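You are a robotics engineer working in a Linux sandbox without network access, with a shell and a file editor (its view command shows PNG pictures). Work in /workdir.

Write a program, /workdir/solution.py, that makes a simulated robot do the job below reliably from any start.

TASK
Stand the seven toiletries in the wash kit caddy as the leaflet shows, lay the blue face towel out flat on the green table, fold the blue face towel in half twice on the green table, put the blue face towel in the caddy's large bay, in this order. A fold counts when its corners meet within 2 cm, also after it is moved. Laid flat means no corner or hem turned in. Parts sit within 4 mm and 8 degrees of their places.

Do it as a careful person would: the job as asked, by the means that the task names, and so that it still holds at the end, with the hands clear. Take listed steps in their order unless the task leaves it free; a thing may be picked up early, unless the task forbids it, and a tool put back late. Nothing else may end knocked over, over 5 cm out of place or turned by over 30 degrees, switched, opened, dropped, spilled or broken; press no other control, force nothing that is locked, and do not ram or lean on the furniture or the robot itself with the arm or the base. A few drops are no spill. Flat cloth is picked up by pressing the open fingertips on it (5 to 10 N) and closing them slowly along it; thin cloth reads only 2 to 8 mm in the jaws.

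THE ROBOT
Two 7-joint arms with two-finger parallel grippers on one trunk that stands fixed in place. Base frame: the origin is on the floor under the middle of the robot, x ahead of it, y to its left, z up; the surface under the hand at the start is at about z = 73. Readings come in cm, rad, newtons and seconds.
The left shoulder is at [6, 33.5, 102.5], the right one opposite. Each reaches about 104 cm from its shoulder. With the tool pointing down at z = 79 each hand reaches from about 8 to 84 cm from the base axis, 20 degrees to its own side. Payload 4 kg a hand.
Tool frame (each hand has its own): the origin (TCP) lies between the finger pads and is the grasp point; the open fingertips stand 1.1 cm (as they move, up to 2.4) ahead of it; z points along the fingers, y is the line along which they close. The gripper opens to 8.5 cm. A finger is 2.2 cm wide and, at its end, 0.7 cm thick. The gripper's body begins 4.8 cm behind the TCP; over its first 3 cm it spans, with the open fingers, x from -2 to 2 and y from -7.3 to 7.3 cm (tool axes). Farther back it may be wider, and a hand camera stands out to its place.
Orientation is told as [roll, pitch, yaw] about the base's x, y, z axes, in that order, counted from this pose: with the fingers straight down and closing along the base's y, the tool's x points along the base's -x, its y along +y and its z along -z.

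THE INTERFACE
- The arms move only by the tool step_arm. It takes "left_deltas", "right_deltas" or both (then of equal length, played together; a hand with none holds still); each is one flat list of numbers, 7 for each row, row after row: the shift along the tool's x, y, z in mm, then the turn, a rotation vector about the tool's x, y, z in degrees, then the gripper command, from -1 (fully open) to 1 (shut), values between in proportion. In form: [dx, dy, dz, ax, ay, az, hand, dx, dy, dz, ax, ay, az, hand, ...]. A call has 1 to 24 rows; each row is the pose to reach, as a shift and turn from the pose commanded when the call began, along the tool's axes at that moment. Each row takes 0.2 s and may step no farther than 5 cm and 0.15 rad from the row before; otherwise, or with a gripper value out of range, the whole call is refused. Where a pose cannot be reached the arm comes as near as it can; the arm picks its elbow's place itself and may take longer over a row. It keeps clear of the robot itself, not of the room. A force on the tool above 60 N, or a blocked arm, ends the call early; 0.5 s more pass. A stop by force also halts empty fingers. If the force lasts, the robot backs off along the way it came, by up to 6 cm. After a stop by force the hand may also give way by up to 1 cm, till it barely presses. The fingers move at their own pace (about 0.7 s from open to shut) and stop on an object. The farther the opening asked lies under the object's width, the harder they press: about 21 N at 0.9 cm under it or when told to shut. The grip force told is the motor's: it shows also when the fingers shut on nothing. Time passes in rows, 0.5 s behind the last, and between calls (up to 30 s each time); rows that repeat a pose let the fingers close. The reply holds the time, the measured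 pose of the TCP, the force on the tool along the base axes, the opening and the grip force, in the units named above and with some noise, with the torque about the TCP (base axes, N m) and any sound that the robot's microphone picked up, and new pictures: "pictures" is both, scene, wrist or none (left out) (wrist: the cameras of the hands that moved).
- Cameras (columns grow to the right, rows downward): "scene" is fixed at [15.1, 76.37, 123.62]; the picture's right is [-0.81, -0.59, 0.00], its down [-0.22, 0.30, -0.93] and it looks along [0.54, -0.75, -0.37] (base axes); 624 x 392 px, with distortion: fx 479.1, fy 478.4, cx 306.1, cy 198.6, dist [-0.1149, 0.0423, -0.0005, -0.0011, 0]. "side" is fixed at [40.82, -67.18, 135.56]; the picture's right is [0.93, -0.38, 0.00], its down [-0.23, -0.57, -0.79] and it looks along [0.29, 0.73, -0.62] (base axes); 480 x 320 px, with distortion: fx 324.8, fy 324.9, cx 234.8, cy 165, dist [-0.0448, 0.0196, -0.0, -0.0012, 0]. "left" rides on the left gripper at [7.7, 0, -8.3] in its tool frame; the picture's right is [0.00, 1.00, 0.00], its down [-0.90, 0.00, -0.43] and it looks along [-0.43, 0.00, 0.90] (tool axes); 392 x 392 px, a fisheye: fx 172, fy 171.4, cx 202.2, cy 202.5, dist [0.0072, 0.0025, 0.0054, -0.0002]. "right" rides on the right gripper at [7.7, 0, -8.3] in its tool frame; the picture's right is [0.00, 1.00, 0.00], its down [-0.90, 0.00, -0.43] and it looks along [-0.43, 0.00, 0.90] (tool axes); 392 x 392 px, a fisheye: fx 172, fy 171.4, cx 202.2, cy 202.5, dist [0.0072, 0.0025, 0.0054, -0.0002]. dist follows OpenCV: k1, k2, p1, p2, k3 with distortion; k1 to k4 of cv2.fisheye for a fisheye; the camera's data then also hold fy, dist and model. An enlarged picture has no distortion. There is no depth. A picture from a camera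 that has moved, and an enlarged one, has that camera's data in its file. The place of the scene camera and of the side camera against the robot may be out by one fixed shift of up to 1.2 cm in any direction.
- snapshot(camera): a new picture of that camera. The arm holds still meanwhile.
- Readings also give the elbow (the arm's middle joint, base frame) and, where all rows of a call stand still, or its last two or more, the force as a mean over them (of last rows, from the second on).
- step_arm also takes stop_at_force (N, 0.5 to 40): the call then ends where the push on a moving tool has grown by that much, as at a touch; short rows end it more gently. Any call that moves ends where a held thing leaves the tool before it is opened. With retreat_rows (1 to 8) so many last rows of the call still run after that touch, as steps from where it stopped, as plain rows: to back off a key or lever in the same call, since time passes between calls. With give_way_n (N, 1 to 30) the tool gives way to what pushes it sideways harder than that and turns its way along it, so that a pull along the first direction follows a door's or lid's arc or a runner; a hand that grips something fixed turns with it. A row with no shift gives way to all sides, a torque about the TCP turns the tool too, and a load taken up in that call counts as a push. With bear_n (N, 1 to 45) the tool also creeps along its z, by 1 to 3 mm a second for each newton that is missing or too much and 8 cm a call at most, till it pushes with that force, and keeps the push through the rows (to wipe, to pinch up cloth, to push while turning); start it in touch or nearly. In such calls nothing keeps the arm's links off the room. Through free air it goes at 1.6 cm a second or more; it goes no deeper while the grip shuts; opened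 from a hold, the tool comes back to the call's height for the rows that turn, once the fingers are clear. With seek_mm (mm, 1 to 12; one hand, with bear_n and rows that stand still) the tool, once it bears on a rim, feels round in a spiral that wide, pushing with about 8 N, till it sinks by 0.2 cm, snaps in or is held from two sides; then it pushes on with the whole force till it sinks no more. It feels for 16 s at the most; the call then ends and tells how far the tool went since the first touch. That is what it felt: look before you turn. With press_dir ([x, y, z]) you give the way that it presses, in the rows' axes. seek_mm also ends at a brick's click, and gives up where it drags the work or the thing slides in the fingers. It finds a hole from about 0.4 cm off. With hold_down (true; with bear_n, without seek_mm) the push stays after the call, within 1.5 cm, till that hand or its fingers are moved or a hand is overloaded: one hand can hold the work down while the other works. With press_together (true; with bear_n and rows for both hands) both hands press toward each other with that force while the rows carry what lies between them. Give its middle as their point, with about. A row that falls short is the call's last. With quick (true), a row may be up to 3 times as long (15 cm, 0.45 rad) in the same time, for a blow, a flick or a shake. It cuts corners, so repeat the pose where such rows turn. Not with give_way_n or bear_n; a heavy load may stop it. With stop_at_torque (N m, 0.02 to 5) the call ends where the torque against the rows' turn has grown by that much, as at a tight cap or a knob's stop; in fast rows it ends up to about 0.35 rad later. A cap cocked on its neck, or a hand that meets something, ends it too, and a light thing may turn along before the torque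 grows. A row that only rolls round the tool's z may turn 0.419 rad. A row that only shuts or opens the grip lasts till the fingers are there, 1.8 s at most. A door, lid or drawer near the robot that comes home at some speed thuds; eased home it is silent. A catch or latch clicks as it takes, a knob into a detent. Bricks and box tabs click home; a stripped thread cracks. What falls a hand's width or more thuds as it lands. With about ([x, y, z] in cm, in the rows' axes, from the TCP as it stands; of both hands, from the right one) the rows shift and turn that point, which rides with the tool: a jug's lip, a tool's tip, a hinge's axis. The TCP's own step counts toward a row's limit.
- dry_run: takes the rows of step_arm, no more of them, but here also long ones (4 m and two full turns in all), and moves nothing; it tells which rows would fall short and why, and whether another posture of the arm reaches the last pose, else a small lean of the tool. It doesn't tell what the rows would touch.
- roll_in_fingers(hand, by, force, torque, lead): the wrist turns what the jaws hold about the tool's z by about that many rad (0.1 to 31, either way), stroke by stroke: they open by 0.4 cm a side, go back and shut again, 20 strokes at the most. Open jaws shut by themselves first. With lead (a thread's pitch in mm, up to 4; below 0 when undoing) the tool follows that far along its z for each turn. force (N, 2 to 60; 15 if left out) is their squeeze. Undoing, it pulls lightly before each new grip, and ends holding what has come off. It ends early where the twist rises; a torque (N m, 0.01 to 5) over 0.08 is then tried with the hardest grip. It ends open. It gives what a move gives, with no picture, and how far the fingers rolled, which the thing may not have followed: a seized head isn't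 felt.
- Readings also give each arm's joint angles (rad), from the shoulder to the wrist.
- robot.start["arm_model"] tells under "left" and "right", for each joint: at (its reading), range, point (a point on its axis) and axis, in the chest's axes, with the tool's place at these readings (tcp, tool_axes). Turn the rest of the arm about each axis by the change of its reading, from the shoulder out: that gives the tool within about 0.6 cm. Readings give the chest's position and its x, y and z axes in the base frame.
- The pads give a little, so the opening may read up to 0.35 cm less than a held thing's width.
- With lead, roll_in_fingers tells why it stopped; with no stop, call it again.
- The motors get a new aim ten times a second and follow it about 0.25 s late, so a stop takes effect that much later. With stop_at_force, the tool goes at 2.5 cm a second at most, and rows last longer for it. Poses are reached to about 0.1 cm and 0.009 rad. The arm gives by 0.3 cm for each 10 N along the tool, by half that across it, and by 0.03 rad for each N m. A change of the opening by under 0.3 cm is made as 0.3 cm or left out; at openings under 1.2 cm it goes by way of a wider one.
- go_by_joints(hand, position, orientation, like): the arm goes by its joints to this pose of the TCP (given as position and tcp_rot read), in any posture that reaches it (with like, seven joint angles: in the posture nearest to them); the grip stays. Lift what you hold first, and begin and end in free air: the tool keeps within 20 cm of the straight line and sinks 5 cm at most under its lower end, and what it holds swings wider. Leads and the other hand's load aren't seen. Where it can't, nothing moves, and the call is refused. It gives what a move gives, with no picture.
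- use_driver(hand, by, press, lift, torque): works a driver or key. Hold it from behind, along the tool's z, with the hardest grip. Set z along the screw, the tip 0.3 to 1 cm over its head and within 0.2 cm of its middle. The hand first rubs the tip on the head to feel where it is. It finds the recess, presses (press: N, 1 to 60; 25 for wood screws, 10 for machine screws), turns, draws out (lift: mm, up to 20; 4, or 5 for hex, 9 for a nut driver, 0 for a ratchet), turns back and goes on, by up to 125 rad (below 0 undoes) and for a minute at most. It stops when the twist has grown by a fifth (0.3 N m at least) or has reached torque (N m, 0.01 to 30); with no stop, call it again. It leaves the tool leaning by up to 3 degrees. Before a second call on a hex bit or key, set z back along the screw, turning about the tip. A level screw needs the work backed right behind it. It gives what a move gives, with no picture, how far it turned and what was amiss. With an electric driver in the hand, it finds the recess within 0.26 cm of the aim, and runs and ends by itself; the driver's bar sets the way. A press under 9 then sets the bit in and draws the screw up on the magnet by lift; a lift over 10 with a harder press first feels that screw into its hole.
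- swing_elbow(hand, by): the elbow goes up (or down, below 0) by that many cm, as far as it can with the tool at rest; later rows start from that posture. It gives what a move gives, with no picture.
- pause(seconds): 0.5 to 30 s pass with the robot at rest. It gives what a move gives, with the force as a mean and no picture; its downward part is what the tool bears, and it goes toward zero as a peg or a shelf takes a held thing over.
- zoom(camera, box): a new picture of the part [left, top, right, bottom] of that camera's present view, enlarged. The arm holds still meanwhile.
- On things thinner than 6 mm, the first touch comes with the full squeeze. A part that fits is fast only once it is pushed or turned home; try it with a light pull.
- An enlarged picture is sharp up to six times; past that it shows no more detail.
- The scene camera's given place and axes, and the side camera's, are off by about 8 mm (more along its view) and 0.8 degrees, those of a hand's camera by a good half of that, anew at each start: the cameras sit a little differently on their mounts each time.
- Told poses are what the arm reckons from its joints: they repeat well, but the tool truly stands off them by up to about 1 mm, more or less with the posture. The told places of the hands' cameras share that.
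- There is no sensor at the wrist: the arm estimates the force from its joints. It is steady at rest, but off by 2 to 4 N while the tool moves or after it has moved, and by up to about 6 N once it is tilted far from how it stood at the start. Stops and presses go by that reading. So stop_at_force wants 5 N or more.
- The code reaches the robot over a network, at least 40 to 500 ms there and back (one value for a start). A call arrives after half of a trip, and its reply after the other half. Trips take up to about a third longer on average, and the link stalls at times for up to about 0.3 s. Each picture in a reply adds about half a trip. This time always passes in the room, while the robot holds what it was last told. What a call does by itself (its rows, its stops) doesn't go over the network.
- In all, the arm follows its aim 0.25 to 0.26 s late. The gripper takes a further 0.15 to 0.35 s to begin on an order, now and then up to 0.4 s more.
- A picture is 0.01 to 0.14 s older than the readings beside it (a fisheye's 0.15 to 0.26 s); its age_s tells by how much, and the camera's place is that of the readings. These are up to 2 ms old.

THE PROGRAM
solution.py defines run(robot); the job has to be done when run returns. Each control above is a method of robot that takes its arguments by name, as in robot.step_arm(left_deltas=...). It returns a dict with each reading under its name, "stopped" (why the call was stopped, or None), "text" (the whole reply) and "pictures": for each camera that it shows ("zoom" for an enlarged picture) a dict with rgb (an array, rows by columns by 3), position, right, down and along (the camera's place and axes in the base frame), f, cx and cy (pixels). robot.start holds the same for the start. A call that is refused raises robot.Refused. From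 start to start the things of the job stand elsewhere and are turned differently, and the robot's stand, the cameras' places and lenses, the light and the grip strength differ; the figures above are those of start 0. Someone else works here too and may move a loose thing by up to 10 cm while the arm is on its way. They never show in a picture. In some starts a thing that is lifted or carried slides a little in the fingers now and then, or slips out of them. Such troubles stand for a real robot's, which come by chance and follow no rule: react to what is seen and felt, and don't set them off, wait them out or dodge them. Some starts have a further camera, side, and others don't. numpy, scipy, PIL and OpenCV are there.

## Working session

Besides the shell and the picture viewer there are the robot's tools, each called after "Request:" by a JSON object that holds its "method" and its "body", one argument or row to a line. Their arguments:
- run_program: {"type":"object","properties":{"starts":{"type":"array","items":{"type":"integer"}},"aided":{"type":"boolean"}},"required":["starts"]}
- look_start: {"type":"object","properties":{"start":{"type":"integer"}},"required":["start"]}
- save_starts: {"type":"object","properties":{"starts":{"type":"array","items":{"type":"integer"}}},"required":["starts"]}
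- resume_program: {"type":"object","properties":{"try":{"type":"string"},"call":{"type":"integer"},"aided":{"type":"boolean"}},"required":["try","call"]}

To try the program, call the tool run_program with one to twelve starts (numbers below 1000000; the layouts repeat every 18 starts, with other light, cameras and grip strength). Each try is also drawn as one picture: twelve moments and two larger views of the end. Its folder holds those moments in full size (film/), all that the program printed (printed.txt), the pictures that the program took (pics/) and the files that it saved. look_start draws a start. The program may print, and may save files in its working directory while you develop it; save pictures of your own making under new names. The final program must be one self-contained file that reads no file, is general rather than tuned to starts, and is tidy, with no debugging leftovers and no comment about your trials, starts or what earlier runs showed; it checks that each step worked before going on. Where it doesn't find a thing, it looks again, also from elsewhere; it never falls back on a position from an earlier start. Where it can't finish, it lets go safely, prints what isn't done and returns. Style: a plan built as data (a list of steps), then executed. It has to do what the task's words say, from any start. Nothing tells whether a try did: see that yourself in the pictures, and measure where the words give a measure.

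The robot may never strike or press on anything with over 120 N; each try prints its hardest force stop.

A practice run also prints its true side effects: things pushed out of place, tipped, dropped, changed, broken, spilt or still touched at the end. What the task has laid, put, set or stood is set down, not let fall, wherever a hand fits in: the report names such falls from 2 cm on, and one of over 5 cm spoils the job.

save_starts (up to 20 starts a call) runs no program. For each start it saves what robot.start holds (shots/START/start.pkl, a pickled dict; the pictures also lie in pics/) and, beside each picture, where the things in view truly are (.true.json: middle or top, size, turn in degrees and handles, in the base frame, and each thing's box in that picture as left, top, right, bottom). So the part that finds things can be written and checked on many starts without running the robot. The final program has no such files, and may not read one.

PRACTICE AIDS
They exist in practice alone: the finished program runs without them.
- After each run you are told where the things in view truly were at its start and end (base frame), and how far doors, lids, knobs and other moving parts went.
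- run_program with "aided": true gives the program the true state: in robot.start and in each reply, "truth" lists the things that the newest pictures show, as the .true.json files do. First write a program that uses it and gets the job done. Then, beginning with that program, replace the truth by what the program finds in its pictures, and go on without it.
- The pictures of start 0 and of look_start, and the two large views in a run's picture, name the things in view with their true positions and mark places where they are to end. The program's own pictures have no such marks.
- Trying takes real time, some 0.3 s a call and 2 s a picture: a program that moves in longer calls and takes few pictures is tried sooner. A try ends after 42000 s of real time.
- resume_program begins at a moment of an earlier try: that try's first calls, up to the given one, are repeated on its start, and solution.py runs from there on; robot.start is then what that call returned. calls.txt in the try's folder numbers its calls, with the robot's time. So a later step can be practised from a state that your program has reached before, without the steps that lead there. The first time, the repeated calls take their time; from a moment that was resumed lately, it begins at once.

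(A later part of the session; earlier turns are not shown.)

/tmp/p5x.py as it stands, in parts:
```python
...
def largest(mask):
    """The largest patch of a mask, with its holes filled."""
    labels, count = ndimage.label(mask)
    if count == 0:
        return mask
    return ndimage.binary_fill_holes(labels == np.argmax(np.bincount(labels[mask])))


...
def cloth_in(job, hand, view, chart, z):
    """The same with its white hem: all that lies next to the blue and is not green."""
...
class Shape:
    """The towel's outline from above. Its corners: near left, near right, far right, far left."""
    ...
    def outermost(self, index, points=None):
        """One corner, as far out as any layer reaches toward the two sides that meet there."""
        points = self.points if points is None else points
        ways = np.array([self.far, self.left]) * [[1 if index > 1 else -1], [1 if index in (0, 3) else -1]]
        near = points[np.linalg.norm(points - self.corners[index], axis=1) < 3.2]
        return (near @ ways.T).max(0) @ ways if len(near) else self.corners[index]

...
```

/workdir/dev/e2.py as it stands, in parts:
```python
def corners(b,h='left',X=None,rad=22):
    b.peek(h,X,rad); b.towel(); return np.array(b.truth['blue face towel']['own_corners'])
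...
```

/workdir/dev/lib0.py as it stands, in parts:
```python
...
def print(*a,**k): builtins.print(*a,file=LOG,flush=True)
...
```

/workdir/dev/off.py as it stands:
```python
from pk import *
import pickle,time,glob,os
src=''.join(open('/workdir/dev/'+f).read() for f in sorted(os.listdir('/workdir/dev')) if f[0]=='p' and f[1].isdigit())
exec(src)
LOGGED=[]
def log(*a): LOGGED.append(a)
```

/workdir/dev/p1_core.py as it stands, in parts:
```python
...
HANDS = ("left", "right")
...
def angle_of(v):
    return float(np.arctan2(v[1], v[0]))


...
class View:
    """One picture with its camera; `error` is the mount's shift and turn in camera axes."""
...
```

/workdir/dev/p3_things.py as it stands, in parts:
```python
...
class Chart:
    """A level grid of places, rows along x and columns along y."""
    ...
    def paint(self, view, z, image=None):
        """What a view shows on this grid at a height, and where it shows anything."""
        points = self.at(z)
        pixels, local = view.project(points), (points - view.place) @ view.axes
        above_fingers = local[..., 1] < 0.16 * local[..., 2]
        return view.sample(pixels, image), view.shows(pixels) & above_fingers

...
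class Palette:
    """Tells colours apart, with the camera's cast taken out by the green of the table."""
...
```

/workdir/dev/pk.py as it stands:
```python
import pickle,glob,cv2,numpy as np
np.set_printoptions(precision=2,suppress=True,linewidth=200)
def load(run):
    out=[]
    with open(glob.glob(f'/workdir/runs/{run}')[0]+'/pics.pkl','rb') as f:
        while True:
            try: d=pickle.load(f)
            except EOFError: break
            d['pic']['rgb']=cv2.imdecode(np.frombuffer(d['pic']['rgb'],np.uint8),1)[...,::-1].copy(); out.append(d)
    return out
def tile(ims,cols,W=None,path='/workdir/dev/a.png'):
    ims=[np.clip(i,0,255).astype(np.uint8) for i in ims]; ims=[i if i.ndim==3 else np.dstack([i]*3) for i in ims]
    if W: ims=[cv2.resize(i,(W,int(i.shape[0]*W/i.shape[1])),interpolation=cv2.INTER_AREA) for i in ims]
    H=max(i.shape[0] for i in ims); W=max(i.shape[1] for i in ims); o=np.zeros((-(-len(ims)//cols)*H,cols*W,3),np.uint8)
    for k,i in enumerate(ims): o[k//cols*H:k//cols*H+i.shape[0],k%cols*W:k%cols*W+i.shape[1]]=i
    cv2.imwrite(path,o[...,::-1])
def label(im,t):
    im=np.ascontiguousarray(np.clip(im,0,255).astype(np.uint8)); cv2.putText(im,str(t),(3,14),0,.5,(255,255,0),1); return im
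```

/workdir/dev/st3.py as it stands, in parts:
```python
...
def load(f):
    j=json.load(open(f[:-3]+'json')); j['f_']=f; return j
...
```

```bash
cd /workdir && cat dev/p1_core.py
```

```text
"""Stand seven toiletries in the wash kit caddy, then lay out, fold and stow the face towel.

Lengths are in cm and angles in rad, in the base frame. A pose is [x, y, z, lean x, lean y, yaw]:
the tool points down, is turned by yaw, and is then leaned by the rotation vector (lean x, lean y).
"""
import itertools
from collections import Counter, namedtuple
from contextlib import suppress
from functools import cached_property, partial

import cv2
import numpy as np
from scipy import ndimage
from scipy.optimize import least_squares
from scipy.spatial.transform import Rotation

HANDS = ("left", "right")
SIDE = {"left": 1.0, "right": -1.0}
DOWN = np.diag([-1.0, 1.0, -1.0])
UP = np.array([0.0, 0.0, 1.0])
OPEN = 8.5
WRIST_BEHIND_TCP = 31.0
WRIST_REACH = (26.6, 70.5)
ROW_TURN = 0.13


class Trouble(Exception):
    """A step did not work."""


# ---------------------------------------------------------------- geometry

def unit(v):
    v = np.asarray(v, float)
    return v / (np.linalg.norm(v) + 1e-12)


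def heading(angle):
    return np.array([np.cos(angle), np.sin(angle)])


def angle_of(v):
    return float(np.arctan2(v[1], v[0]))


def left_of(v):
    return np.array([-v[1], v[0]])


def wrapped(angle, period=2 * np.pi):
    return (angle + period / 2) % period - period / 2


def turned(vector):
    return Rotation.from_rotvec(vector).as_matrix()


def make_pose(xy, z, yaw=0.0, lean=(0.0, 0.0)):
    return np.array([xy[0], xy[1], z, lean[0], lean[1], yaw], float)


def lean_toward(direction, angle):
    """The lean that swings the fingertips toward a level direction."""
    return -left_of(direction) * angle


def axes_of(pose):
    return turned([pose[3], pose[4], 0.0]) @ turned([0.0, 0.0, pose[5]]) @ DOWN


def pose_of(position, axes, near_yaw):
    back = -axes[:, 2]
    hinge = np.cross(UP, back)
    lean = unit(hinge) * np.arctan2(np.linalg.norm(hinge), back[2])
    flat = turned(-lean) @ axes @ DOWN
    yaw = near_yaw + wrapped(np.arctan2(flat[1, 0], flat[0, 0]) - near_yaw)
    return np.array([*position, lean[0], lean[1], yaw])


def shifted(pose, shift):
    pose = np.array(pose, float)
    pose[:len(shift)] += shift
    return pose


def raised(pose, by):
    return shifted(pose, [0.0, 0.0, by])


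def tip_length(opening):
    """How far the fingertips stand ahead of the TCP."""
    return float(np.interp(opening, [0, 2, 4, 5, 6, 8.5], [2.42, 2.42, 2.27, 2.12, 1.9, 1.1]))


def tips_at(pose, opening=0.0):
    """The TCP pose that puts the fingertips where the given pose is."""
    return shifted(pose, -axes_of(pose)[:, 2] * tip_length(opening))


def tips_of(pose, opening=0.0):
    return shifted(pose, axes_of(pose)[:, 2] * tip_length(opening))


# ---------------------------------------------------------------- cameras

class View:
    """One picture with its camera; `error` is the mount's shift and turn in camera axes."""

    def __init__(self, picture, error=np.zeros(6)):
        self.picture = picture
        self.rgb = picture.get("rgb")
        axes = np.column_stack([picture["right"], picture["down"], picture["along"]])
        self.place = np.asarray(picture["position"], float) + axes @ error[:3]
        self.axes = axes @ turned(error[3:])
        self.focal = np.array([picture["f"], picture.get("fy", picture["f"])])
        self.middle = np.array([picture["cx"], picture["cy"]])

    def project(self, points):
        local = (np.asarray(points, float) - self.place) @ self.axes
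        model, k = self.picture.get("model"), self.picture.get("dist")
        if model == "fisheye":
            radius = np.hypot(local[..., 0], local[..., 1]) + 1e-9
            angle = np.arctan2(radius, local[..., 2])
            scale = angle * np.polyval([k[3], k[2], k[1], k[0], 1.0], angle ** 2) / radius
        else:
            scale = 1.0 / np.maximum(local[..., 2], 1e-3)
            if model == "radial":
                square = np.minimum((local[..., :2] ** 2).sum(-1) * scale ** 2, 2.0)
                scale = scale * (1 + k[0] * square + k[1] * square ** 2)
        return local[..., :2] * scale[..., None] * self.focal + self.middle

    def shows(self, pixels, margin=1.0):
        size = np.array(self.rgb.shape[1::-1])
        return ((pixels >= margin) & (pixels <= size - 1 - margin)).all(-1)

    @cached_property
    def slopes(self):
        """For each pixel, the products of the colour's slopes: right with right, right with down, down with down."""
        down, right = np.gradient(cv2.GaussianBlur(np.sqrt(np.float32(self.rgb)), (0, 0), 1.5), axis=(0, 1))
        return np.dstack([(right * right).sum(2), (right * down).sum(2), (down * down).sum(2)])

    def covered_by(self, bodies):
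        """An image of where the bodies show, each given by points round it."""
        mask = np.zeros(self.rgb.shape[:2], np.uint8)
        for body in bodies:
            body = body[(body - self.place) @ self.axes[:, 2] > 1.0]
            if len(body):
                cv2.fillConvexPoly(mask, cv2.convexHull(np.int32(self.project(body))), 1)
        return cv2.dilate(mask, np.ones((7, 7)))

    def mute(self, bodies):
        """Makes the slopes where known bodies show count neither for nor against an edge."""
        self.slopes[self.covered_by(bodies) > 0] = (0.04, 0.0, 0.04)

    def hides(self, bodies, points):
        return self.sample(self.project(points), self.covered_by(bodies)) > 0

    def sample(self, pixels, image=None):
        """Interpolated values of the picture, or of an image made from it."""
        image = self.rgb if image is None else image
        flat = np.clip(pixels, -9, 9999).astype(np.float32).reshape(-1, 2)
        count = len(flat)
        flat = np.resize(flat, (-(-count // 2048), 2048, 2))
        values = cv2.remap(np.asarray(image, np.float32), flat, None, cv2.INTER_LINEAR,
                           borderMode=cv2.BORDER_REPLICATE)
        return values.reshape(-1, *image.shape[2:])[:count].reshape(pixels.shape[:-1] + image.shape[2:])


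# ---------------------------------------------------------------- the robot

class Arm:
    """The kinematic model of one arm, and what is known of its state."""

    def __init__(self, hand, start):
        model = start["arm_model"][hand]
        chest, origin = np.array(start["chest axes"]).T, np.array(start["chest position"])
        self.hand, self.side = hand, SIDE[hand]
        self.home = np.array(model["at"])
        self.limits = np.array(model["range"])
        self.points = np.array(model["point"]) @ chest.T + origin
        self.hinges = np.array(model["axis"]) @ chest.T
        self.tcp = chest @ model["tcp"] + origin
        self.tool = chest @ np.array(model["tool_axes"]).T
        self.shoulder = self.points[1]
        self.pose = np.zeros(6)
        self.read(start)
        self.asked = self.opening if self.opening > 8.0 else 0.0

    def read(self, reply):
        name = self.hand + "_"
        self.joints = np.array(reply[name + "joint angles"])
        self.opening = reply[name + "grip_width"]
        self.force = np.array(reply[name + "contact_force"])
        self.axes = Rotation.from_euler("xyz", reply[name + "tcp_rot"]).as_matrix() @ DOWN
        position = reply[name + "position"]
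        self.pose = pose_of(position, self.axes,
                            self.bearing(position) + self.side * (np.pi - self.joints[6]))

    def bearing(self, place):
        return angle_of(np.asarray(place[:2]) - self.shoulder[:2])

    def last_joint(self, pose):
        """About where the wrist's last joint stands at a pose."""
        return np.pi - self.side * (pose[5] - self.bearing(pose))

    def is_twisted(self):
        """Whether the posture leaves the upper arm or the forearm little room to turn."""
        return np.abs(self.joints[[0, 2, 4]]).max() > 2.4 or (self.joints[1] < 0 and abs(self.joints[0]) > 1.5)

    def unwound(self, pose, near=None, slack=0.3):
        """The same pose with the full turn of yaw that the wrist can take."""
        near = self.pose[5] if near is None else near
        options = [shifted(pose, [0, 0, 0, 0, 0, 2 * np.pi * k]) for k in range(-3, 4)]
        return min((p for p in options if abs(self.last_joint(p)) <= np.pi + slack),
                   key=lambda p: abs(p[5] - near))

    def stretch(self, pose):
        """How far the wrist would have to go out beyond its reach (above 0) or in (below 0)."""
        distance = np.linalg.norm(pose[:3] - WRIST_BEHIND_TCP * axes_of(pose)[:, 2] - self.shoulder)
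        return distance - np.clip(distance, *WRIST_REACH)

    def in_reach(self, pose, level=False):
        """The pose, leaned as little as the reach needs; level keeps both fingertips equally high."""
        direction = heading(self.bearing(pose)) * np.sign(self.stretch(pose))
        if level:
            direction = heading(pose[5]) * np.sign(heading(pose[5]) @ direction)
        for angle in np.arange(0.0, 0.8, 0.03):
            leaned = shifted(pose, [0, 0, 0, *lean_toward(direction, angle)])
            if self.stretch(leaned) == 0:
                break
        return leaned

    def forward(self, joints):
        """The joints' places, the TCP and the tool's axes at the given joint angles."""
        axes, origin, places = np.eye(3), np.zeros(3), []
        turns = Rotation.from_rotvec(self.hinges * (joints - self.home)[:, None]).as_matrix()
        for turn, point in zip(turns, self.points):
            places.append(axes @ point + origin)
            origin = origin + axes @ (point - turn @ point)
            axes = axes @ turn
        return np.array(places), axes @ self.tcp + origin, axes @ self.tool

    def posture(self, pose):
        """Joint angles for a pose, with the elbow high and a little outward."""
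        axes, bearing = axes_of(pose), self.bearing(pose)
        outward = np.append(left_of(heading(bearing)) * self.side, 0.0)

        def misfit(joints):
            places, tcp, tool = self.forward(joints)
            return np.r_[tcp - pose[:3], 30 * Rotation.from_matrix(tool.T @ axes).as_rotvec(),
                         0.01 * ((places[3] - self.shoulder) @ outward - 4.0),
                         0.5 * max(0.0, abs(joints[6]) - 2.5)]

        guess = np.array([-self.side * bearing, 0.7, 0.0, 1.3, 0.0, 1.1,
                          np.clip(self.last_joint(pose), -2.6, 2.6)])
        low, high = self.limits[:, 0] + 0.05, self.limits[:, 1] - 0.05
        return least_squares(misfit, np.clip(guess, low, high), bounds=(low, high), max_nfev=40).x


class Body:
    """Moves the arms and takes pictures."""

    def __init__(self, robot):
        self.robot = robot
        self.arms = {hand: Arm(hand, robot.start) for hand in HANDS}
        self.camera_error = {hand: np.zeros(6) for hand in HANDS}
        self.lens, self.mount, self.at_rest = {}, {}, True
        for hand, arm in self.arms.items():
            picture = robot.start["pictures"][hand]
            view = View(picture)
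            self.lens[hand] = picture
            self.mount[hand] = (arm.axes.T @ (view.place - arm.pose[:3]), arm.axes.T @ view.axes)

    def read(self, reply):
        for arm in self.arms.values():
            arm.read(reply)
        self.at_rest = False
        return reply

    def rest(self, seconds=0.5):
        if not self.at_rest:
            self.read(self.robot.pause(seconds=seconds))
            self.at_rest = True

    def play(self, rows, **options):
        """Plays rows (pose and opening) for one or both hands; returns why it stopped, or None."""
        count, done = len(next(iter(rows.values()))), 0
        while done < count:
            take = min(24, count - done)
            while take > 1 and any(abs(path[done + take - 1][5] - self.arms[hand].pose[5]) > 2.8
                                   for hand, path in rows.items()):
                take -= 1
            deltas = {}
            for hand, path in rows.items():
                arm, numbers = self.arms[hand], []
                for row in path[done:done + take]:
                    numbers += [*(10 * arm.axes.T @ (row[:3] - arm.pose[:3])),
                                *Rotation.from_matrix(arm.axes.T @ axes_of(row)).as_rotvec(degrees=True),
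                                np.clip(1 - 2 * row[6] / OPEN, -1, 1)]
                deltas[hand + "_deltas"] = [float(number) for number in numbers]
            try:
                stopped = self.read(self.robot.step_arm(**deltas, **options))["stopped"]
            except self.robot.Refused as refusal:
                return f"refused: {refusal}"
            done += take
            for hand, path in rows.items():
                self.arms[hand].asked = path[done - 1][6]
            if stopped:
                return stopped
        return None

    def follow(self, legs, opening=None, step=4.0, rows=1, **options):
        """Straight legs through each hand's poses, at most `step` a row and at least `rows` a leg."""
        legs = {hand: np.atleast_2d(poses) for hand, poses in legs.items()}
        here = {hand: np.append(self.arms[hand].pose, self.arms[hand].asked) for hand in legs}
        paths = {hand: [] for hand in legs}
        for index in range(len(next(iter(legs.values())))):
            there = {hand: np.append(poses[index], here[hand][6] if opening is None else opening)
                     for hand, poses in legs.items()}
            ways = [there[hand] - here[hand] for hand in legs]
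            count = int(np.ceil(max(rows, *(np.linalg.norm(way[:3]) / step for way in ways),
                                    *(np.linalg.norm(way[3:6]) / ROW_TURN for way in ways))))
            for hand in legs:
                paths[hand] += list(np.linspace(here[hand], there[hand], count + 1)[1:])
            here = there
        return self.play(paths, **options)

    def miss(self, hand, pose):
        """How far a hand is from a pose, with a turn counted at a hand's length."""
        arm = self.arms[hand]
        turn = Rotation.from_matrix(arm.axes.T @ axes_of(pose)).magnitude()
        return float(np.linalg.norm(arm.pose[:3] - pose[:3]) + 10 * turn)

    def move(self, legs, opening=None, step=4.0, rows=1, within=1.0):
        """Like follow, but the hands have to arrive."""
        stopped = self.follow(legs, opening, step, rows)
        ends = {hand: np.atleast_2d(poses)[-1] for hand, poses in legs.items()}
        if not stopped and max(self.miss(hand, end) for hand, end in ends.items()) > within:
            stopped = self.follow(ends, opening, step=min(step, 2.0))
        if stopped or max(self.miss(hand, end) for hand, end in ends.items()) > within:
            raise Trouble(stopped or "a hand did not reach its place")

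    def grip(self, hands, opening, rows=1):
        return self.follow({hand: self.arms[hand].pose for hand in hands}, opening, rows=rows)

    def swing(self, hand, pose):
        """Goes by the joints, through free air, and ends in a roomy posture."""
        arm = self.arms[hand]
        orientation = Rotation.from_matrix(axes_of(pose) @ DOWN).as_euler("xyz")
        try:
            self.read(self.robot.go_by_joints(
                hand=hand, position=[float(v) for v in pose[:3]],
                orientation=[float(v) for v in orientation], like=[float(v) for v in arm.posture(pose)]))
        except self.robot.Refused:
            pass
        if self.miss(hand, pose) > 0.5 or abs(arm.pose[5] - pose[5]) > 1.0:
            self.move({hand: pose})

    def camera(self, hand, pose=None):
        """The hand's camera, at the present or another pose, without a picture."""
        pose = self.arms[hand].pose if pose is None else pose
        offset, axes = self.mount[hand]
        right, down, along = (axes_of(pose) @ axes).T
        return View(dict(self.lens[hand], position=pose[:3] + axes_of(pose) @ offset,
                         right=right, down=down, along=along), self.camera_error[hand])

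    def camera_over(self, hand, place, yaw, lean=(0.0, 0.0)):
        """The pose that puts the hand's camera at a place."""
        pose = make_pose(place, place[2], yaw, lean)
        return shifted(pose, -axes_of(pose) @ self.mount[hand][0])

    def look(self, hand, points):
        """An enlarged picture from the hand's camera that holds the given points."""
        self.rest()
        camera = self.camera(hand)
        pixels = camera.project(np.reshape(points, (-1, 3)))
        size = np.array(camera.rgb.shape[1::-1])
        low, high = np.clip(pixels.min(0), 30, size - 70), np.clip(pixels.max(0), 70, size - 30)
        middle, half = (low + high) / 2, np.maximum((high - low) / 2, 20)
        box = np.r_[np.maximum(middle - half, 0), np.minimum(middle + half, size)]
        reply = self.robot.zoom(camera=hand, box=[int(round(v)) for v in box])
        return View(reply["pictures"]["zoom"], self.camera_error[hand])


def block(middle, half):
    """The eight corners of an upright box."""
    signs = np.array([[x, y, z] for x in (-1, 1) for y in (-1, 1) for z in (-1, 1)])
    return np.asarray(middle, float) + signs * np.asarray(half, float)
```

```bash
cd /workdir && sed -n '/^class Chart/,/^def /p;/^class Palette/,/^def /p' dev/p3_things.py | head -120; grep -n "TABLE_GREEN\|palettes" dev/p[1-4]_*.py
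```

```text
class Chart:
    """A level grid of places, rows along x and columns along y."""

    def __init__(self, low, high, cell):
        self.low, self.cell = np.array(low, float), cell
        self.xy = np.dstack(np.meshgrid(*(np.arange(a, b, cell) for a, b in zip(low, high)), indexing="ij"))

    def at(self, z):
        return np.dstack([self.xy, np.full(self.xy.shape[:2], z)])

    def paint(self, view, z, image=None):
        """What a view shows on this grid at a height, and where it shows anything."""
        points = self.at(z)
        pixels, local = view.project(points), (points - view.place) @ view.axes
        above_fingers = local[..., 1] < 0.16 * local[..., 2]
        return view.sample(pixels, image), view.shows(pixels) & above_fingers

    def blurred(self, image, radius):
        return cv2.GaussianBlur(np.float32(image), (0, 0), radius / self.cell)

    def grown(self, mask, by):
        """The mask, grown or (below 0) shrunk by so much."""
        if by < 0:
            return ~self.grown(~mask, -by)
        return cv2.distanceTransform(np.uint8(~mask), cv2.DIST_L2, 5) * self.cell <= by

    def value(self, image, xy):
        """The image's values at places."""
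        return ndimage.map_coordinates(np.float32(image), np.moveaxis((xy - self.low) / self.cell, -1, 0), order=1)

    def peaks(self, scores, count, apart):
        scores = scores.copy()
        for _ in range(count):
            index = np.unravel_index(scores.argmax(), scores.shape)
            yield self.xy[index], float(scores[index])
            scores[np.linalg.norm(self.xy - self.xy[index], axis=2) < apart] = -np.inf


class Palette:
class Palette:
    """Tells colours apart, with the camera's cast taken out by the green of the table."""
    """Tells colours apart, with the camera's cast taken out by the green of the table."""


    def __init__(self, table_colour=TABLE_GREEN):
    def __init__(self, table_colour=TABLE_GREEN):
        self.gain = np.float32(TABLE_GREEN * table_colour[1] / table_colour)
        self.gain = np.float32(TABLE_GREEN * table_colour[1] / table_colour)


    def match(self, view, colour):
    def match(self, view, colour):
        """An image that tells, from 0 to 1, where the view has that colour."""
        """An image that tells, from 0 to 1, where the view has that colour."""
        rgb = cv2.GaussianBlur(np.float32(view.rgb), (0, 0), 0.6)
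        rgb = cv2.GaussianBlur(np.float32(view.rgb), (0, 0), 0.6)
        burnt_out, glaring = np.clip((rgb.min(2, keepdims=True) - 215) / 30, 0, 1), rgb.max(2) > 240
        burnt_out, glaring = np.clip((rgb.min(2, keepdims=True) - 215) / 30, 0, 1), rgb.max(2) > 240
        rgb = rgb * (self.gain + burnt_out * (1 - self.gain)) / 255
        rgb = rgb * (self.gain + burnt_out * (1 - self.gain)) / 255
        hue, saturation, value = np.moveaxis(cv2.cvtColor(rgb, cv2.COLOR_RGB2HSV), -1, 0)
        hue, saturation, value = np.moveaxis(cv2.cvtColor(rgb, cv2.COLOR_RGB2HSV), -1, 0)
        if colour == "white":
        if colour == "white":
            bright = np.clip(1.1 * np.median(value), 0.3, 0.45)
            bright = np.clip(1.1 * np.median(value), 0.3, 0.45)
            return np.clip((0.2 - saturation) / 0.06, 0, 1) * np.clip((value - bright) / 0.12, 0, 1)
            return np.clip((0.2 - saturation) / 0.06, 0, 1) * np.clip((value - bright) / 0.12, 0, 1)
        middle, width, least = COLOURS[colour]
        middle, width, least = COLOURS[colour]
        return (np.clip(3 - 3 * np.abs(wrapped(hue - middle, 360)) / (1.2 * width + 18 * glaring), 0, 1)
        return (np.clip(3 - 3 * np.abs(wrapped(hue - middle, 360)) / (1.2 * width + 18 * glaring), 0, 1)
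                * np.clip((saturation - least) / 0.1 + 0.5, 0, 1) * (value > 0.12))
                * np.clip((saturation - least) / 0.1 + 0.5, 0, 1) * (value > 0.12))




def spot_caddy(caddy, view):
def spot_caddy(caddy, view):
dev/p3_things.py:11:TABLE_GREEN = np.array([0.76, 1.0, 0.89])
dev/p3_things.py:230:    def __init__(self, table_colour=TABLE_GREEN):
dev/p3_things.py:231:        self.gain = np.float32(TABLE_GREEN * table_colour[1] / table_colour)
dev/p4_toiletries.py:16:        self.palettes = {hand: Palette() for hand in HANDS}
dev/p4_toiletries.py:84:    job.palettes[hand] = Palette(np.median(colours[greenish], 0))
dev/p4_toiletries.py:176:    views, caddy, palette = survey(job, shift), job.caddy, job.palettes["right"]
dev/p4_toiletries.py:203:    found = fit_standing(thing, view, job.palettes["right"], xy, z)
dev/p4_toiletries.py:242:    palette = job.palettes["right"]
dev/p4_toiletries.py:258:    caddy, palette = job.caddy, job.palettes["right"]
dev/p4_toiletries.py:677:    if not still_stands(thing, view, job.palettes["right"]):
```

```bash
cd /workdir && sed -n 5,14p dev/p3_things.py; sed -n 72,86p dev/p4_toiletries.py; cat > dev/rp.py <<'E'
# replays the towel vision on the pictures of unaided runs
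import sys,json,types
from off import *
np.set_printoptions(precision=1,suppress=True,linewidth=200)
def loadv(f):
    j=json.load(open(f[:-3]+'json')); j['f_']=f; return j
def view(j): return View(dict(j,rgb=cv2.imread(j['f_'])[...,::-1]))
def pal(v,mid):
    ch=Chart(mid-24,mid+24,0.5); c,s=ch.paint(v,73); c=c[s]; g=(c[:,1]>c[:,0]*1.1)&(c[:,1]>c[:,2]); return Palette(np.median(c[g],0))
def stages(r):
    J=[loadv(f) for f in sorted(glob.glob(r+'/pics/*_zoom.png'),key=lambda f:int(f.split('/')[-1].split('_')[0]))]
    I=[i for i,(a,b) in enumerate(zip(J,J[1:])) if abs(a['position'][2]-104)<2 and abs(b['position'][2]-104)<2 and abs(a['position'][1]-b['position'][1]-34)<3]
    return J,I
def shape(J,i):
    a,b=J[i:i+2]; mid=(np.array(a['position'])+b['position'])[:2]/2-[2,0]; V=dict(zip(HANDS,map(view,(a,b))))
    job=types.SimpleNamespace(palettes={h:pal(v,mid) for h,v in V.items()},others=lambda:[])
    chart=Chart(mid-24,mid+24,0.08); masks,seen=zip(*(cloth_in(job,h,v,chart,73.3) for h,v in V.items()))
    job.towel=Shape(chart,largest(np.any(masks,0)&np.all(np.array(masks)|~np.array(seen),0))); job.V=V; return job
if __name__=='__main__':
  for r in sorted(sum((glob.glob('/workdir/runs/'+a+'*') for a in sys.argv[1:]),[])):
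    J,I=stages(r); job=shape(J,I[-3]); t=job.towel; out=[]; R=np.array([t.far,t.left])
    for hand,index,j in (('left',3,J[I[-2]-2]),('right',2,J[I[-2]-1])):
        c=t.outermost(index); ch=Chart(c-6,c+6,0.06); cl,se=cloth_in(job,hand,view(j),ch,73.4); out.append(R@(t.outermost(index,ch.xy[cl&se])-t.corners[index]))
    f=shape(J,I[-2]).towel
    print(r[-3:],'ang %4.1f'%np.degrees(angle_of(t.far)),'shear %4.1f'%((t.corners[0]+t.corners[1]-t.corners[2]-t.corners[3])@t.left/2),'sides',t.sides,'below L,R',*out,'F1 corners 3,2',R@(f.corners[3]-t.corners[3]),R@(f.corners[2]-t.corners[2]),'outer',R@(f.outermost(3)-t.corners[3]),R@(f.outermost(2)-t.corners[2]))
E
cd dev && python3 rp.py 022 023 025
```

```text
TABLE = 73.0
FLOOR = TABLE + 0.4
RIM = TABLE + 2.4
CAP = 1.4
CADDY_SIZE = (28.2, 19.8)
BAY_MIDDLE, BAY_SIZE = (4.8, 0.0), (17.4, 18.6)
TABLE_GREEN = np.array([0.76, 1.0, 0.89])
COLOURS = {  # hue, how far it may differ, least saturation
    "green": (140, 22, 0.45), "pink": (322, 22, 0.18), "blue": (217, 11, 0.55), "orange": (32, 16, 0.45),
    "purple": (260, 24, 0.25), "red": (2, 16, 0.42), "towel": (200, 14, 0.38), "table": (144, 38, 0.15)}
             for offset, yaw in eyes]
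    numbers, share = fit_mount(caddy, views)
    log('calib',hand,numbers[:6],np.degrees(numbers[6:]),share)  #DBG
    if share < 0.75:
        return False
    if hand == "right":
        caddy.set_at(numbers[:3])
    job.body.camera_error[hand] = numbers[3:]
    chart = Chart(caddy.place[:2] - 25, caddy.place[:2] + 25, 0.5)
    colours, seen = chart.paint(views[0], TABLE)
    beside = seen & caddy.covers(chart.xy, 6.0) & ~caddy.covers(chart.xy, 2.5)
    greenish = beside & (colours[..., 1] > 1.1 * colours[..., 0]) & (colours[..., 1] > 0.95 * colours[..., 2])
    job.palettes[hand] = Palette(np.median(colours[greenish], 0))
    return True

300 ang -1.3 shear -0.3 sides [27.3 28.8 28.2 29.1] below L,R [-0.   0.5] [-0.4 -0.4] F1 corners 3,2 [-0.3  0.1] [ 1.3 -0.7] outer [0.5 0.1] [ 1.6 -0.8]
301 ang -0.7 shear  1.0 sides [28.5 29.5 29.1 28.8] below L,R [ 0.3 -0.1] [0.  0.2] F1 corners 3,2 [ 1.1 -0.9] [ 1.  -0.5] outer [1.1 0. ] [ 0.9 -0.7]
302 ang -1.9 shear  0.0 sides [28.3 28.3 27.9 28.4] below L,R [0.3 0.2] [ 0.9 -0.3] F1 corners 3,2 [ 1.2 -0.7] [ 0.9 -1.2] outer [1.1 0.1] [ 1.  -1.5]
303 ang -2.4 shear -0.7 sides [28.3 29.  28.9 29.4] below L,R [0.2 0. ] [0.4 0.4] F1 corners 3,2 [ 0.9 -1. ] [ 1.  -0.3] outer [ 0.8 -0.2] [ 1.  -0.6]
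304 ang -2.6 shear -0.2 sides [28.3 29.  28.3 29.2] below L,R [0.3 0.8] [-0.   0.5] F1 corners 3,2 [ 0.6 -0.7] [ 1.1 -0.4] outer [0.7 0.1] [ 1.2 -0.6]
305 ang -2.6 shear -0.2 sides [28.8 28.6 29.1 28.9] below L,R [-0.7  0. ] [-0.   0.3] F1 corners 3,2 [0.5 0. ] [ 0.8 -0.7] outer [1.  0.2] [ 1. -1.]
306 ang -1.4 shear  0.5 sides [28.6 27.9 28.  28.2] below L,R [1.3 0.3] [0.3 0.6] F1 corners 3,2 [0.7 0.2] [ 2.7 -0.3] outer [0.8 0.5] [ 2.7 -0.4]
307 ang -2.7 shear  0.1 sides [28.1 29.5 28.5 29.8] below L,R [-0.4  1. ] [-1.2 -0.4] F1 corners 3,2 [ 0.  -0.1] [ 0.7 -0.5] outer [0.5 0.1] [ 0.9 -0.9]
308 ang -3.6 shear  0.1 sides [28.6 28.2 28.3 28. ] below L,R [-0.2  0.5] [0.7 0.3] F1 corners 3,2 [ 0.2 -0.2] [ 0.8 -0.5] outer [0.5 0.1] [ 0.8 -0.6]
309 ang  0.2 shear -0.2 sides [29.3 29.4 28.5 28.7] below L,R [-1.1  0.5] [-1.2 -0.2] F1 corners 3,2 [ 0.8 -0.2] [ 1.1 -1.4] outer [0.7 0.2] [ 1.1 -1.4]
310 ang -2.1 shear -0.3 sides [27.8 28.4 28.  28.7] below L,R [-0.1  0.4] [ 0.5 -0.3] F1 corners 3,2 [ 0.6 -0.8] [ 0.6 -0.6] outer [ 0.7 -0.2] [ 0.6 -0.8]
311 ang -0.4 shear -0.7 sides [27.7 28.7 28.4 28.7] below L,R [0.1 0.5] [-0.1 -0.3] F1 corners 3,2 [0.9 0.1] [ 0.1 -0.9] outer [1.1 0.1] [ 0.3 -1.1]
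312 ang -0.9 shear -0.1 sides [28.  28.8 28.8 29. ] below L,R [-0.6 -0.4] [ 0.1 -0.8] F1 corners 3,2 [ 0.6 -0.2] [ 0.1 -0.6] outer [ 1.4 -0.1] [ 0.3 -0.7]
313 ang -1.3 shear  0.6 sides [29.5 28.3 28.2 29.2] below L,R [-0.2 -0.6] [ 1.  -0.9] F1 corners 3,2 [-0.4  0.1] [ 0.2 -1.4] outer [0.6 0.2] [ 1.5 -1.6]
314 ang -2.3 shear -0.7 sides [29.  28.3 28.9 28.6] below L,R [ 0.3 -0.1] [ 0.1 -0.2] F1 corners 3,2 [ 0.1 -0.2] [ 0.5 -1. ] outer [ 0.7 -0.2] [ 0.6 -1.1]
315 ang -2.6 shear -0.2 sides [29.  29.1 29.2 29.6] below L,R [-0.8 -0.7] [ 0.1 -0.4] F1 corners 3,2 [ 0.4 -0.8] [ 0.9 -0.7] outer [0.4 0.1] [ 1. -1.]
316 ang -3.2 shear -0.1 sides [28.  27.9 28.  28.6] below L,R [1.2 0.8] [ 0.8 -0.2] F1 corners 3,2 [ 1.6 -0.9] [ 1.  -0.5] outer [ 1.6 -0. ] [ 1.  -0.7]
317 ang -1.9 shear  0.3 sides [27.7 29.3 28.2 29.4] below L,R [-0.3  0.2] [ 0.1 -0.5] F1 corners 3,2 [ 1.1 -1.5] [-0.4 -1. ] outer [ 1.1 -0.1] [-0.3 -1.4]
318 ang -0.6 shear -0.2 sides [28.  28.5 28.2 28.8] below L,R [-0.1  0. ] [-0.1  0.1] F1 corners 3,2 [ 1.  -0.4] [ 0.7 -1.4] outer [ 0.9 -0.2] [ 0.8 -1.5]
319 ang -2.8 shear -0.0 sides [28.5 29.2 28.7 28.8] below L,R [-0.3  0.3] [-0.9 -0.1] F1 corners 3,2 [ 0.5 -0.4] [ 0.9 -0.7] outer [ 0.5 -0.1] [ 0.9 -0.9]
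320 ang -3.5 shear  0.3 sides [27.8 29.2 28.2 28.9] below L,R [0.1 0.6] [-0.1 -0.2] F1 corners 3,2 [ 0.5 -0.6] [ 0.6 -0.3] outer [0.4 0.3] [ 0.6 -0.7]
321 ang -3.0 shear -0.1 sides [28.9 28.2 28.6 27.8] below L,R [-0.1 -0.7] [ 1.1 -0.3] F1 corners 3,2 [0.  0.3] [ 2.1 -0.9] outer [0.1 0.5] [ 2.1 -0.9]
322 ang -0.7 shear  0.3 sides [27.9 28.5 28.3 28.4] below L,R [0.5 0.3] [ 0.6 -0.7] F1 corners 3,2 [ 0.9 -0.8] [ 0.7 -0.4] outer [1.  0.1] [ 0.6 -0.6]
323 ang -2.7 shear -0.9 sides [28.5 28.9 28.5 29.3] below L,R [-0.4  0. ] [ 0.3 -0.2] F1 corners 3,2 [-0.1  0. ] [ 0.8 -0.8] outer [0.5 0.2] [ 1. -1.]
342 ang -1.1 shear  0.3 sides [28.4 29.3 28.7 29.2] below L,R [0.1 0.1] [-0.4 -0.3] F1 corners 3,2 [ 1.8 -0.8] [ 2.8 -0.2] outer [1.7 0. ] [ 2.8 -0.5]
343 ang -0.9 shear  0.1 sides [29.  27.8 29.  27.9] below L,R [ 0.5 -0.1] [0.5 0.4] F1 corners 3,2 [ 0.5 -0.5] [ 1.1 -0.7] outer [ 0.5 -0.2] [ 1.3 -1. ]
344 ang -0.4 shear  0.4 sides [27.7 28.7 28.9 28.3] below L,R [ 0.2 -0.3] [ 0.2 -0.8] F1 corners 3,2 [ 0.6 -0.4] [-0.3 -0.7] outer [ 1.4 -0.3] [-0.1 -0.6]
345 ang -2.6 shear  0.7 sides [28.8 28.6 29.1 28.9] below L,R [ 0.  -0.5] [ 0.  -0.2] F1 corners 3,2 [ 1. -1.] [ 1.  -0.5] outer [ 1.1 -0. ] [ 1.  -0.6]
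346 ang -2.3 shear  0.1 sides [28.2 28.7 28.2 29. ] below L,R [-0.  -0.6] [ 1.2 -0.8] F1 corners 3,2 [ 0.7 -0.8] [ 0.7 -0.5] outer [0.7 0.2] [ 0.6 -0.7]
347 ang -2.9 shear -0.2 sides [28.7 26.7 28.7 28.1] below L,R [0.6 0.5] [1.1 0.7] F1 corners 3,2 [ 0.7 -0.2] [ 0.1 -1.1] outer [1.  0.2] [ 1.1 -1.4]
348 ang -1.9 shear -0.9 sides [28.  27.9 28.8 28.8] below L,R [0.4 0.2] [0.7 0.2] F1 corners 3,2 [ 0.3 -0.1] [ 0.3 -0.3] outer [0.8 0.1] [ 0.5 -0.5]
349 ang  1.8 shear -0.4 sides [28.  28.8 28.6 28. ] below L,R [0.5 0.2] [-0.  -0.2] F1 corners 3,2 [ 0.5 -0.2] [ 0.9 -0.9] outer [ 0.8 -0.2] [ 0.9 -0.8]
350 ang -2.4 shear -0.0 sides [28.6 28.8 28.3 28.9] below L,R [ 0.3 -0.7] [ 1.  -0.3] F1 corners 3,2 [ 1.1 -0.7] [ 1.3 -1.5] outer [1.1 0.3] [ 1.3 -1.6]
351 ang -2.8 shear  0.0 sides [28.4 28.8 28.3 29.2] below L,R [ 0.1 -0.7] [ 0.6 -0.8] F1 corners 3,2 [ 0.9 -0.5] [ 1.1 -1.5] outer [0.9 0. ] [ 1.  -1.6]
352 ang -2.1 shear -0.1 sides [28.3 29.3 28.5 29.3] below L,R [-0.6  0.3] [0.6 0.2] F1 corners 3,2 [ 0.5 -0.8] [ 0.6 -0.1] outer [0.5 0.5] [ 0.5 -0.5]
353 ang -0.9 shear -0.5 sides [28.1 28.4 28.2 28.7] below L,R [-0.   0.2] [ 0.2 -0.3] F1 corners 3,2 [-0.1  0.1] [ 1.1 -0.3] outer [0.5 0.2] [ 1.  -0.4]
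```

```bash
cd /workdir && cat > dev/th.py <<'E'
# carry stages: th.py runs...
import sys,glob,re,numpy as np
def nums(s): return np.array([float(x) for x in re.findall(r'-?\d+\.?\d*',s)])
def f(a): return ','.join(f'{x:4.1f}' for x in a)
rows=[]
for r in sorted(sum((glob.glob('/workdir/runs/'+a+'*') for a in sys.argv[1:]),[])):
    S=[];g=0
    for l in open(r+'/log.txt'):
        if l.startswith('GRIPS'): g=nums(l)[0]
        if not l.startswith('TOWEL'): continue
        m=re.search(r'c2 \[(.*?)\] d0 \[(.*?)\] d1 \[(.*?)\] d3 \[(.*?)\] top (\S+) open (\S+) quad \[(.*?)\] hands \[(.*?)\] \[(.*?)\]',l); c2,d0,d1,d3,q,hl,hr=[nums(m[i]) for i in (1,2,3,4,7,8,9)]
        e=dict(c2=c2,d0=d0,d1=d1,d3=d3,q=q.reshape(4,2),hr=hr,top=float(m[5]))
        if 'fold_across' in l and 'hang' not in l: S=[e]
        elif 'put_in_bay' in l: S.append(e)
        elif 'TOWEL bay' in l and len(S)==4:
            S.append(e); ch=S[4]['d3'][1]-S[0]['d3'][1]
            rows.append((ch,f"{r[-3:]} g{g:.2f} F2y {f([S[0][k][1] for k in ('d1','d0','d3')])} chg {f([S[4][k][1]-S[0][k][1] for k in ('d1','d0','d3')])}"+''.join(f" |{i} h{f(S[i]['hr'][1:])} y{f([S[i][k][1] for k in ('d1','d0','d3')])} z{f([S[i][k][2] for k in ('d1','d0','d3')])}" for i in (2,3))+f" c2z {S[3]['c2'][2]} mv {S[4]['c2'][1]-S[3]['c2'][1]:.1f} top {S[0]['top']} {S[4]['top']}")); S=[]
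for ch,t in sorted(rows): print(t)
E
python3 dev/th.py 016 019 024
```

```text
252 g1.52 F2y -0.6,-0.7, 0.0 chg -0.6,-0.5,-0.6 |2 h 1.2, 3.0 y-0.5,-0.7, 0.0 z 0.5, 1.4, 5.2 |3 h 3.7, 5.0 y 0.7, 1.1, 2.6 z 4.2, 5.1, 6.3 c2z 73.7 mv -0.1 top 76.2 77.1
246 g1.31 F2y -0.7,-0.6,-0.5 chg -0.3,-0.3,-0.3 |2 h 2.1, 2.7 y 0.5, 0.3, 2.1 z 1.1, 2.0, 5.3 |3 h 3.8, 4.9 y 0.7, 0.9, 1.8 z 3.8, 4.8, 6.1 c2z 73.7 mv -0.1 top 76.0 77.5
324 g1.56 F2y -0.6,-1.2,-0.9 chg  0.2,-0.1,-0.3 |2 h-0.2, 3.3 y-0.3,-1.1,-1.4 z 0.4, 0.1, 4.7 |3 h 2.4, 4.0 y 0.1,-0.7,-0.1 z 0.7, 0.9, 4.3 c2z 74.7 mv -0.7 top 76.2 77.4
326 g1.56 F2y -0.7,-1.3, 0.0 chg -0.4,-0.3,-0.1 |2 h 0.2, 2.9 y-0.6,-0.9, 0.2 z 0.6, 0.7, 5.0 |3 h 2.6, 3.3 y 0.2,-0.5, 1.1 z 1.0, 1.8, 4.3 c2z 75.2 mv -0.8 top 76.0 78.0
249 g1.35 F2y -0.8,-1.1,-0.3 chg -0.2, 0.4, 0.2 |2 h 1.6, 2.1 y 0.2,-0.1, 1.7 z 0.6, 1.3, 4.9 |3 h 3.6, 5.0 y 1.3, 1.5, 2.8 z 4.1, 5.2, 6.3 c2z 73.7 mv -0.1 top 76.0 77.6
331 g1.40 F2y -0.4,-1.0,-0.1 chg -0.4,-0.1, 0.2 |2 h 0.5, 2.8 y-0.2,-1.0, 0.2 z 0.8, 1.2, 5.1 |3 h 3.1, 5.0 y 1.3, 0.9, 3.2 z 4.1, 5.0, 6.0 c2z 73.7 mv -0.2 top 76.3 77.5
283 g1.31 F2y -0.8,-0.9,-0.6 chg -0.3, 0.1, 0.3 |2 h 1.5, 2.5 y-0.3,-0.6, 0.0 z 0.2, 1.5, 4.3 |3 h 3.6, 5.0 y 1.5, 2.1, 2.9 z 4.3, 5.2, 5.8 c2z 73.7 mv -0.1 top 76.1 77.4
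253 g1.49 F2y -0.6,-1.2,-0.4 chg -0.2, 0.0, 0.3 |2 h 1.0, 2.4 y-0.2,-0.5, 1.4 z 0.7, 1.0, 5.2 |3 h 3.4, 4.9 y-0.8, 0.3, 2.3 z 0.2, 4.6, 5.9 c2z 73.7 mv -0.1 top 76.1 77.5
282 g1.28 F2y -0.7,-0.9,-0.4 chg -0.2, 0.4, 0.3 |2 h 1.4, 2.8 y 0.0,-0.3, 0.7 z 0.7, 1.3, 4.6 |3 h 3.4, 5.0 y 1.0, 1.1, 2.0 z 3.6, 4.3, 5.3 c2z 73.7 mv 0.0 top 76.0 77.8
329 g1.41 F2y -1.1,-0.8,-0.2 chg -0.1, 0.4, 0.3 |2 h 1.4, 2.5 y-0.5,-0.5, 1.4 z 0.7, 1.7, 4.9 |3 h 3.5, 5.0 y 0.0, 1.2, 1.9 z 3.2, 4.3, 4.9 c2z 73.7 mv 0.0 top 75.9 77.7
335 g1.25 F2y -0.8,-0.6, 0.7 chg  0.9, 0.9, 0.3 |2 h 1.5, 2.7 y 0.1,-0.1, 1.2 z 1.1, 2.3, 4.4 |3 h 4.4, 5.0 y 1.9, 2.2, 3.6 z 4.0, 5.0, 6.4 c2z 73.7 mv 0.0 top 76.6 78.0
288 g1.27 F2y -0.6,-1.2,-0.1 chg -0.1, 0.5, 0.4 |2 h 1.1, 3.3 y-0.1,-0.5, 1.8 z 0.8, 1.5, 5.6 |3 h 2.6, 4.9 y 0.5, 0.6, 2.3 z 3.1, 4.2, 5.4 c2z 73.7 mv 0.0 top 76.1 77.1
255 g1.25 F2y -0.7,-0.5,-0.2 chg -0.2, 0.2, 0.5 |2 h 2.2, 2.7 y 0.4, 0.2, 1.6 z 1.3, 2.5, 4.8 |3 h 4.3, 5.0 y 1.3, 1.9, 3.0 z 3.8, 4.7, 5.6 c2z 73.7 mv 0.0 top 76.4 78.0
328 g1.36 F2y -0.6,-1.5,-0.3 chg -0.1, 0.4, 0.5 |2 h 1.1, 2.8 y-0.2,-0.8,-0.2 z 0.7, 0.9, 4.8 |3 h 3.8, 5.0 y 1.6, 0.9, 4.1 z 4.1, 4.8, 6.2 c2z 73.7 mv -0.1 top 76.2 77.6
257 g1.36 F2y -0.7,-1.4,-0.2 chg -0.1, 0.3, 0.6 |2 h 1.1, 2.3 y-0.1,-0.5, 1.0 z 0.9, 1.3, 4.6 |3 h 3.5, 5.0 y 1.3, 1.5, 3.5 z 3.9, 5.3, 5.6 c2z 73.7 mv 0.0 top 76.3 77.4
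247 g1.20 F2y -0.2,-1.2,-0.2 chg  0.1, 0.6, 0.7 |2 h 1.1, 2.6 y-0.5,-0.7, 0.0 z 1.0, 1.5, 4.7 |3 h 3.6, 5.0 y 0.5, 2.0, 3.8 z 2.7, 5.3, 5.8 c2z 73.7 mv -0.2 top 76.3 77.6
254 g1.32 F2y -0.6,-0.8,-0.5 chg -0.1, 0.3, 0.7 |2 h 1.0, 2.7 y-0.3,-0.5, 1.1 z 1.2, 1.9, 5.0 |3 h 3.0, 5.1 y 0.1, 0.7, 1.3 z 2.8, 3.9, 4.6 c2z 73.7 mv -0.1 top 76.2 77.3
332 g1.19 F2y -0.7,-1.1,-0.1 chg  0.8, 0.9, 0.7 |2 h 1.3, 2.6 y 0.0,-0.3, 0.4 z 1.0, 1.6, 4.1 |3 h 4.2, 4.8 y 1.6, 1.4, 2.1 z 3.6, 4.5, 5.4 c2z 73.7 mv -0.1 top 76.1 77.8
284 g1.37 F2y -0.6,-1.5,-1.0 chg -0.2, 1.0, 0.8 |2 h 0.7, 2.6 y-0.2,-0.7,-0.4 z 0.5, 0.7, 4.8 |3 h 3.7, 5.0 y 1.5, 1.3, 2.2 z 3.9, 4.8, 5.8 c2z 73.7 mv -0.1 top 76.1 77.6
290 g1.37 F2y -0.3,-0.8,-0.5 chg -0.3, 0.5, 0.8 |2 h 0.6, 2.4 y-0.2,-0.6, 1.0 z 1.1, 1.8, 5.1 |3 h 4.0, 4.9 y 1.7, 2.1, 3.6 z 4.1, 5.3, 6.5 c2z 73.7 mv -0.2 top 76.1 77.5
287 g1.47 F2y -0.5,-1.5,-0.7 chg  0.0, 0.5, 0.9 |2 h 0.9, 3.1 y-0.2,-0.5, 1.4 z 0.6, 0.5, 5.5 |3 h 2.8, 5.0 y 0.7,-0.1, 2.0 z 3.1, 3.6, 5.5 c2z 73.7 mv -0.1 top 76.2 77.3
334 g1.49 F2y -0.6,-1.0,-0.3 chg -0.1, 0.6, 0.9 |2 h 1.1, 2.3 y 0.0,-0.4, 1.7 z 1.0, 1.9, 5.0 |3 h 3.8, 5.0 y 1.7, 2.0, 3.5 z 4.0, 5.1, 6.0 c2z 73.7 mv -0.1 top 76.0 77.3
325 g1.33 F2y -0.5,-0.9, 0.1 chg  0.7, 0.7, 0.9 |2 h 0.9, 2.9 y-0.4,-0.9, 0.3 z 0.9, 1.4, 4.7 |3 h 4.2, 4.8 y 1.7, 1.6, 2.9 z 3.6, 4.5, 5.9 c2z 73.7 mv -0.2 top 76.1 77.3
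289 g1.28 F2y -0.4,-1.4,-0.3 chg -0.2, 0.7, 1.0 |2 h 0.6, 2.5 y-0.2,-0.8, 0.3 z 1.1, 1.1, 5.0 |3 h 3.9, 4.8 y 1.8, 1.6, 3.9 z 4.0, 5.4, 6.1 c2z 73.7 mv -0.1 top 76.3 77.2
293 g1.33 F2y -0.3,-0.4, 0.2 chg -0.2, 0.6, 1.0 |2 h 1.5, 2.3 y-0.2,-0.2, 1.4 z 1.1, 2.0, 4.4 |3 h 4.0, 5.0 y 0.6, 1.4, 2.4 z 3.2, 4.0, 4.6 c2z 73.7 mv -0.1 top 76.1 77.4
248 g1.48 F2y -0.5,-2.1,-0.8 chg -0.1, 1.3, 1.1 |2 h 0.9, 2.7 y-0.2,-0.5,-0.1 z 0.9, 0.3, 4.9 |3 h 3.5, 4.8 y 1.6, 0.6, 3.4 z 3.6, 3.9, 6.3 c2z 73.7 mv 0.0 top 76.2 77.8
256 g1.59 F2y -0.8,-1.5,-0.7 chg  0.1, 1.1, 1.1 |2 h 1.3, 2.9 y-0.2,-0.5,-0.2 z 0.5, 0.9, 4.5 |3 h 4.3, 5.0 y 1.2, 1.2, 2.7 z 3.8, 4.6, 6.0 c2z 73.7 mv -0.2 top 76.0 77.6
333 g1.33 F2y -0.6,-1.3,-0.3 chg -0.1, 0.7, 1.1 |2 h 0.4, 2.5 y-0.3,-0.6, 1.9 z 1.0, 1.5, 5.4 |3 h 3.7, 5.0 y 2.0, 2.0, 4.3 z 4.4, 5.5, 6.1 c2z 73.7 mv -0.1 top 76.2 76.9
285 g1.37 F2y -0.9,-1.5,-0.6 chg  0.4, 0.8, 1.2 |2 h 0.6, 2.6 y-0.4,-0.8, 1.9 z 0.4, 0.6, 5.7 |3 h 4.2, 5.0 y 1.7, 1.2, 4.1 z 3.8, 4.4, 7.0 c2z 73.7 mv -0.1 top 76.3 77.5
292 g1.23 F2y -0.6,-1.4,-0.6 chg  0.0, 1.2, 1.3 |2 h 1.3, 2.2 y-0.4,-0.7, 1.1 z 0.5, 1.6, 4.4 |3 h 4.3, 4.9 y 2.0, 2.1, 3.3 z 4.3, 5.2, 6.0 c2z 73.7 mv -0.1 top 75.9 77.3
330 g1.37 F2y -0.7,-1.1,-0.7 chg  1.5, 1.5, 1.3 |2 h 0.8, 2.5 y-0.1,-0.4, 0.8 z 1.1, 1.8, 5.1 |3 h 4.3, 5.0 y 2.3, 2.2, 3.0 z 4.0, 5.1, 6.5 c2z 73.7 mv 0.0 top 76.1 77.9
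251 g1.24 F2y -1.1,-1.4,-0.4 chg  0.2, 1.0, 1.3 |2 h 1.4, 2.5 y-0.5,-0.8, 1.7 z 0.8, 1.8, 5.3 |3 h 4.4, 4.9 y 2.0, 2.3, 3.8 z 4.4, 5.5, 5.9 c2z 73.7 mv -0.1 top 75.8 77.2
291 g1.39 F2y -0.8,-1.9,-0.8 chg  0.1, 1.1, 1.4 |2 h 1.7, 2.7 y-0.1,-0.5, 0.8 z 0.5, 0.7, 4.7 |3 h 4.0, 5.0 y 1.5, 1.3, 3.4 z 4.0, 5.1, 5.6 c2z 73.7 mv 0.0 top 76.3 77.6
286 g1.40 F2y -0.5,-1.2,-0.3 chg  0.1, 1.4, 1.6 |2 h 1.2, 2.3 y-0.2,-0.1, 1.9 z 1.1, 1.8, 5.0 |3 h 4.4, 5.0 y 2.3, 2.8, 4.5 z 4.2, 5.4, 6.0 c2z 73.7 mv -0.2 top 75.9 77.4
327 g1.24 F2y -0.7,-1.2,-0.1 chg  0.3, 1.6, 1.6 |2 h 0.9, 2.7 y-0.5,-0.8, 0.9 z 1.4, 2.3, 5.2 |3 h 5.1, 4.9 y 2.6, 3.0, 4.8 z 4.1, 5.1, 5.9 c2z 73.7 mv -0.1 top 75.9 77.3
```

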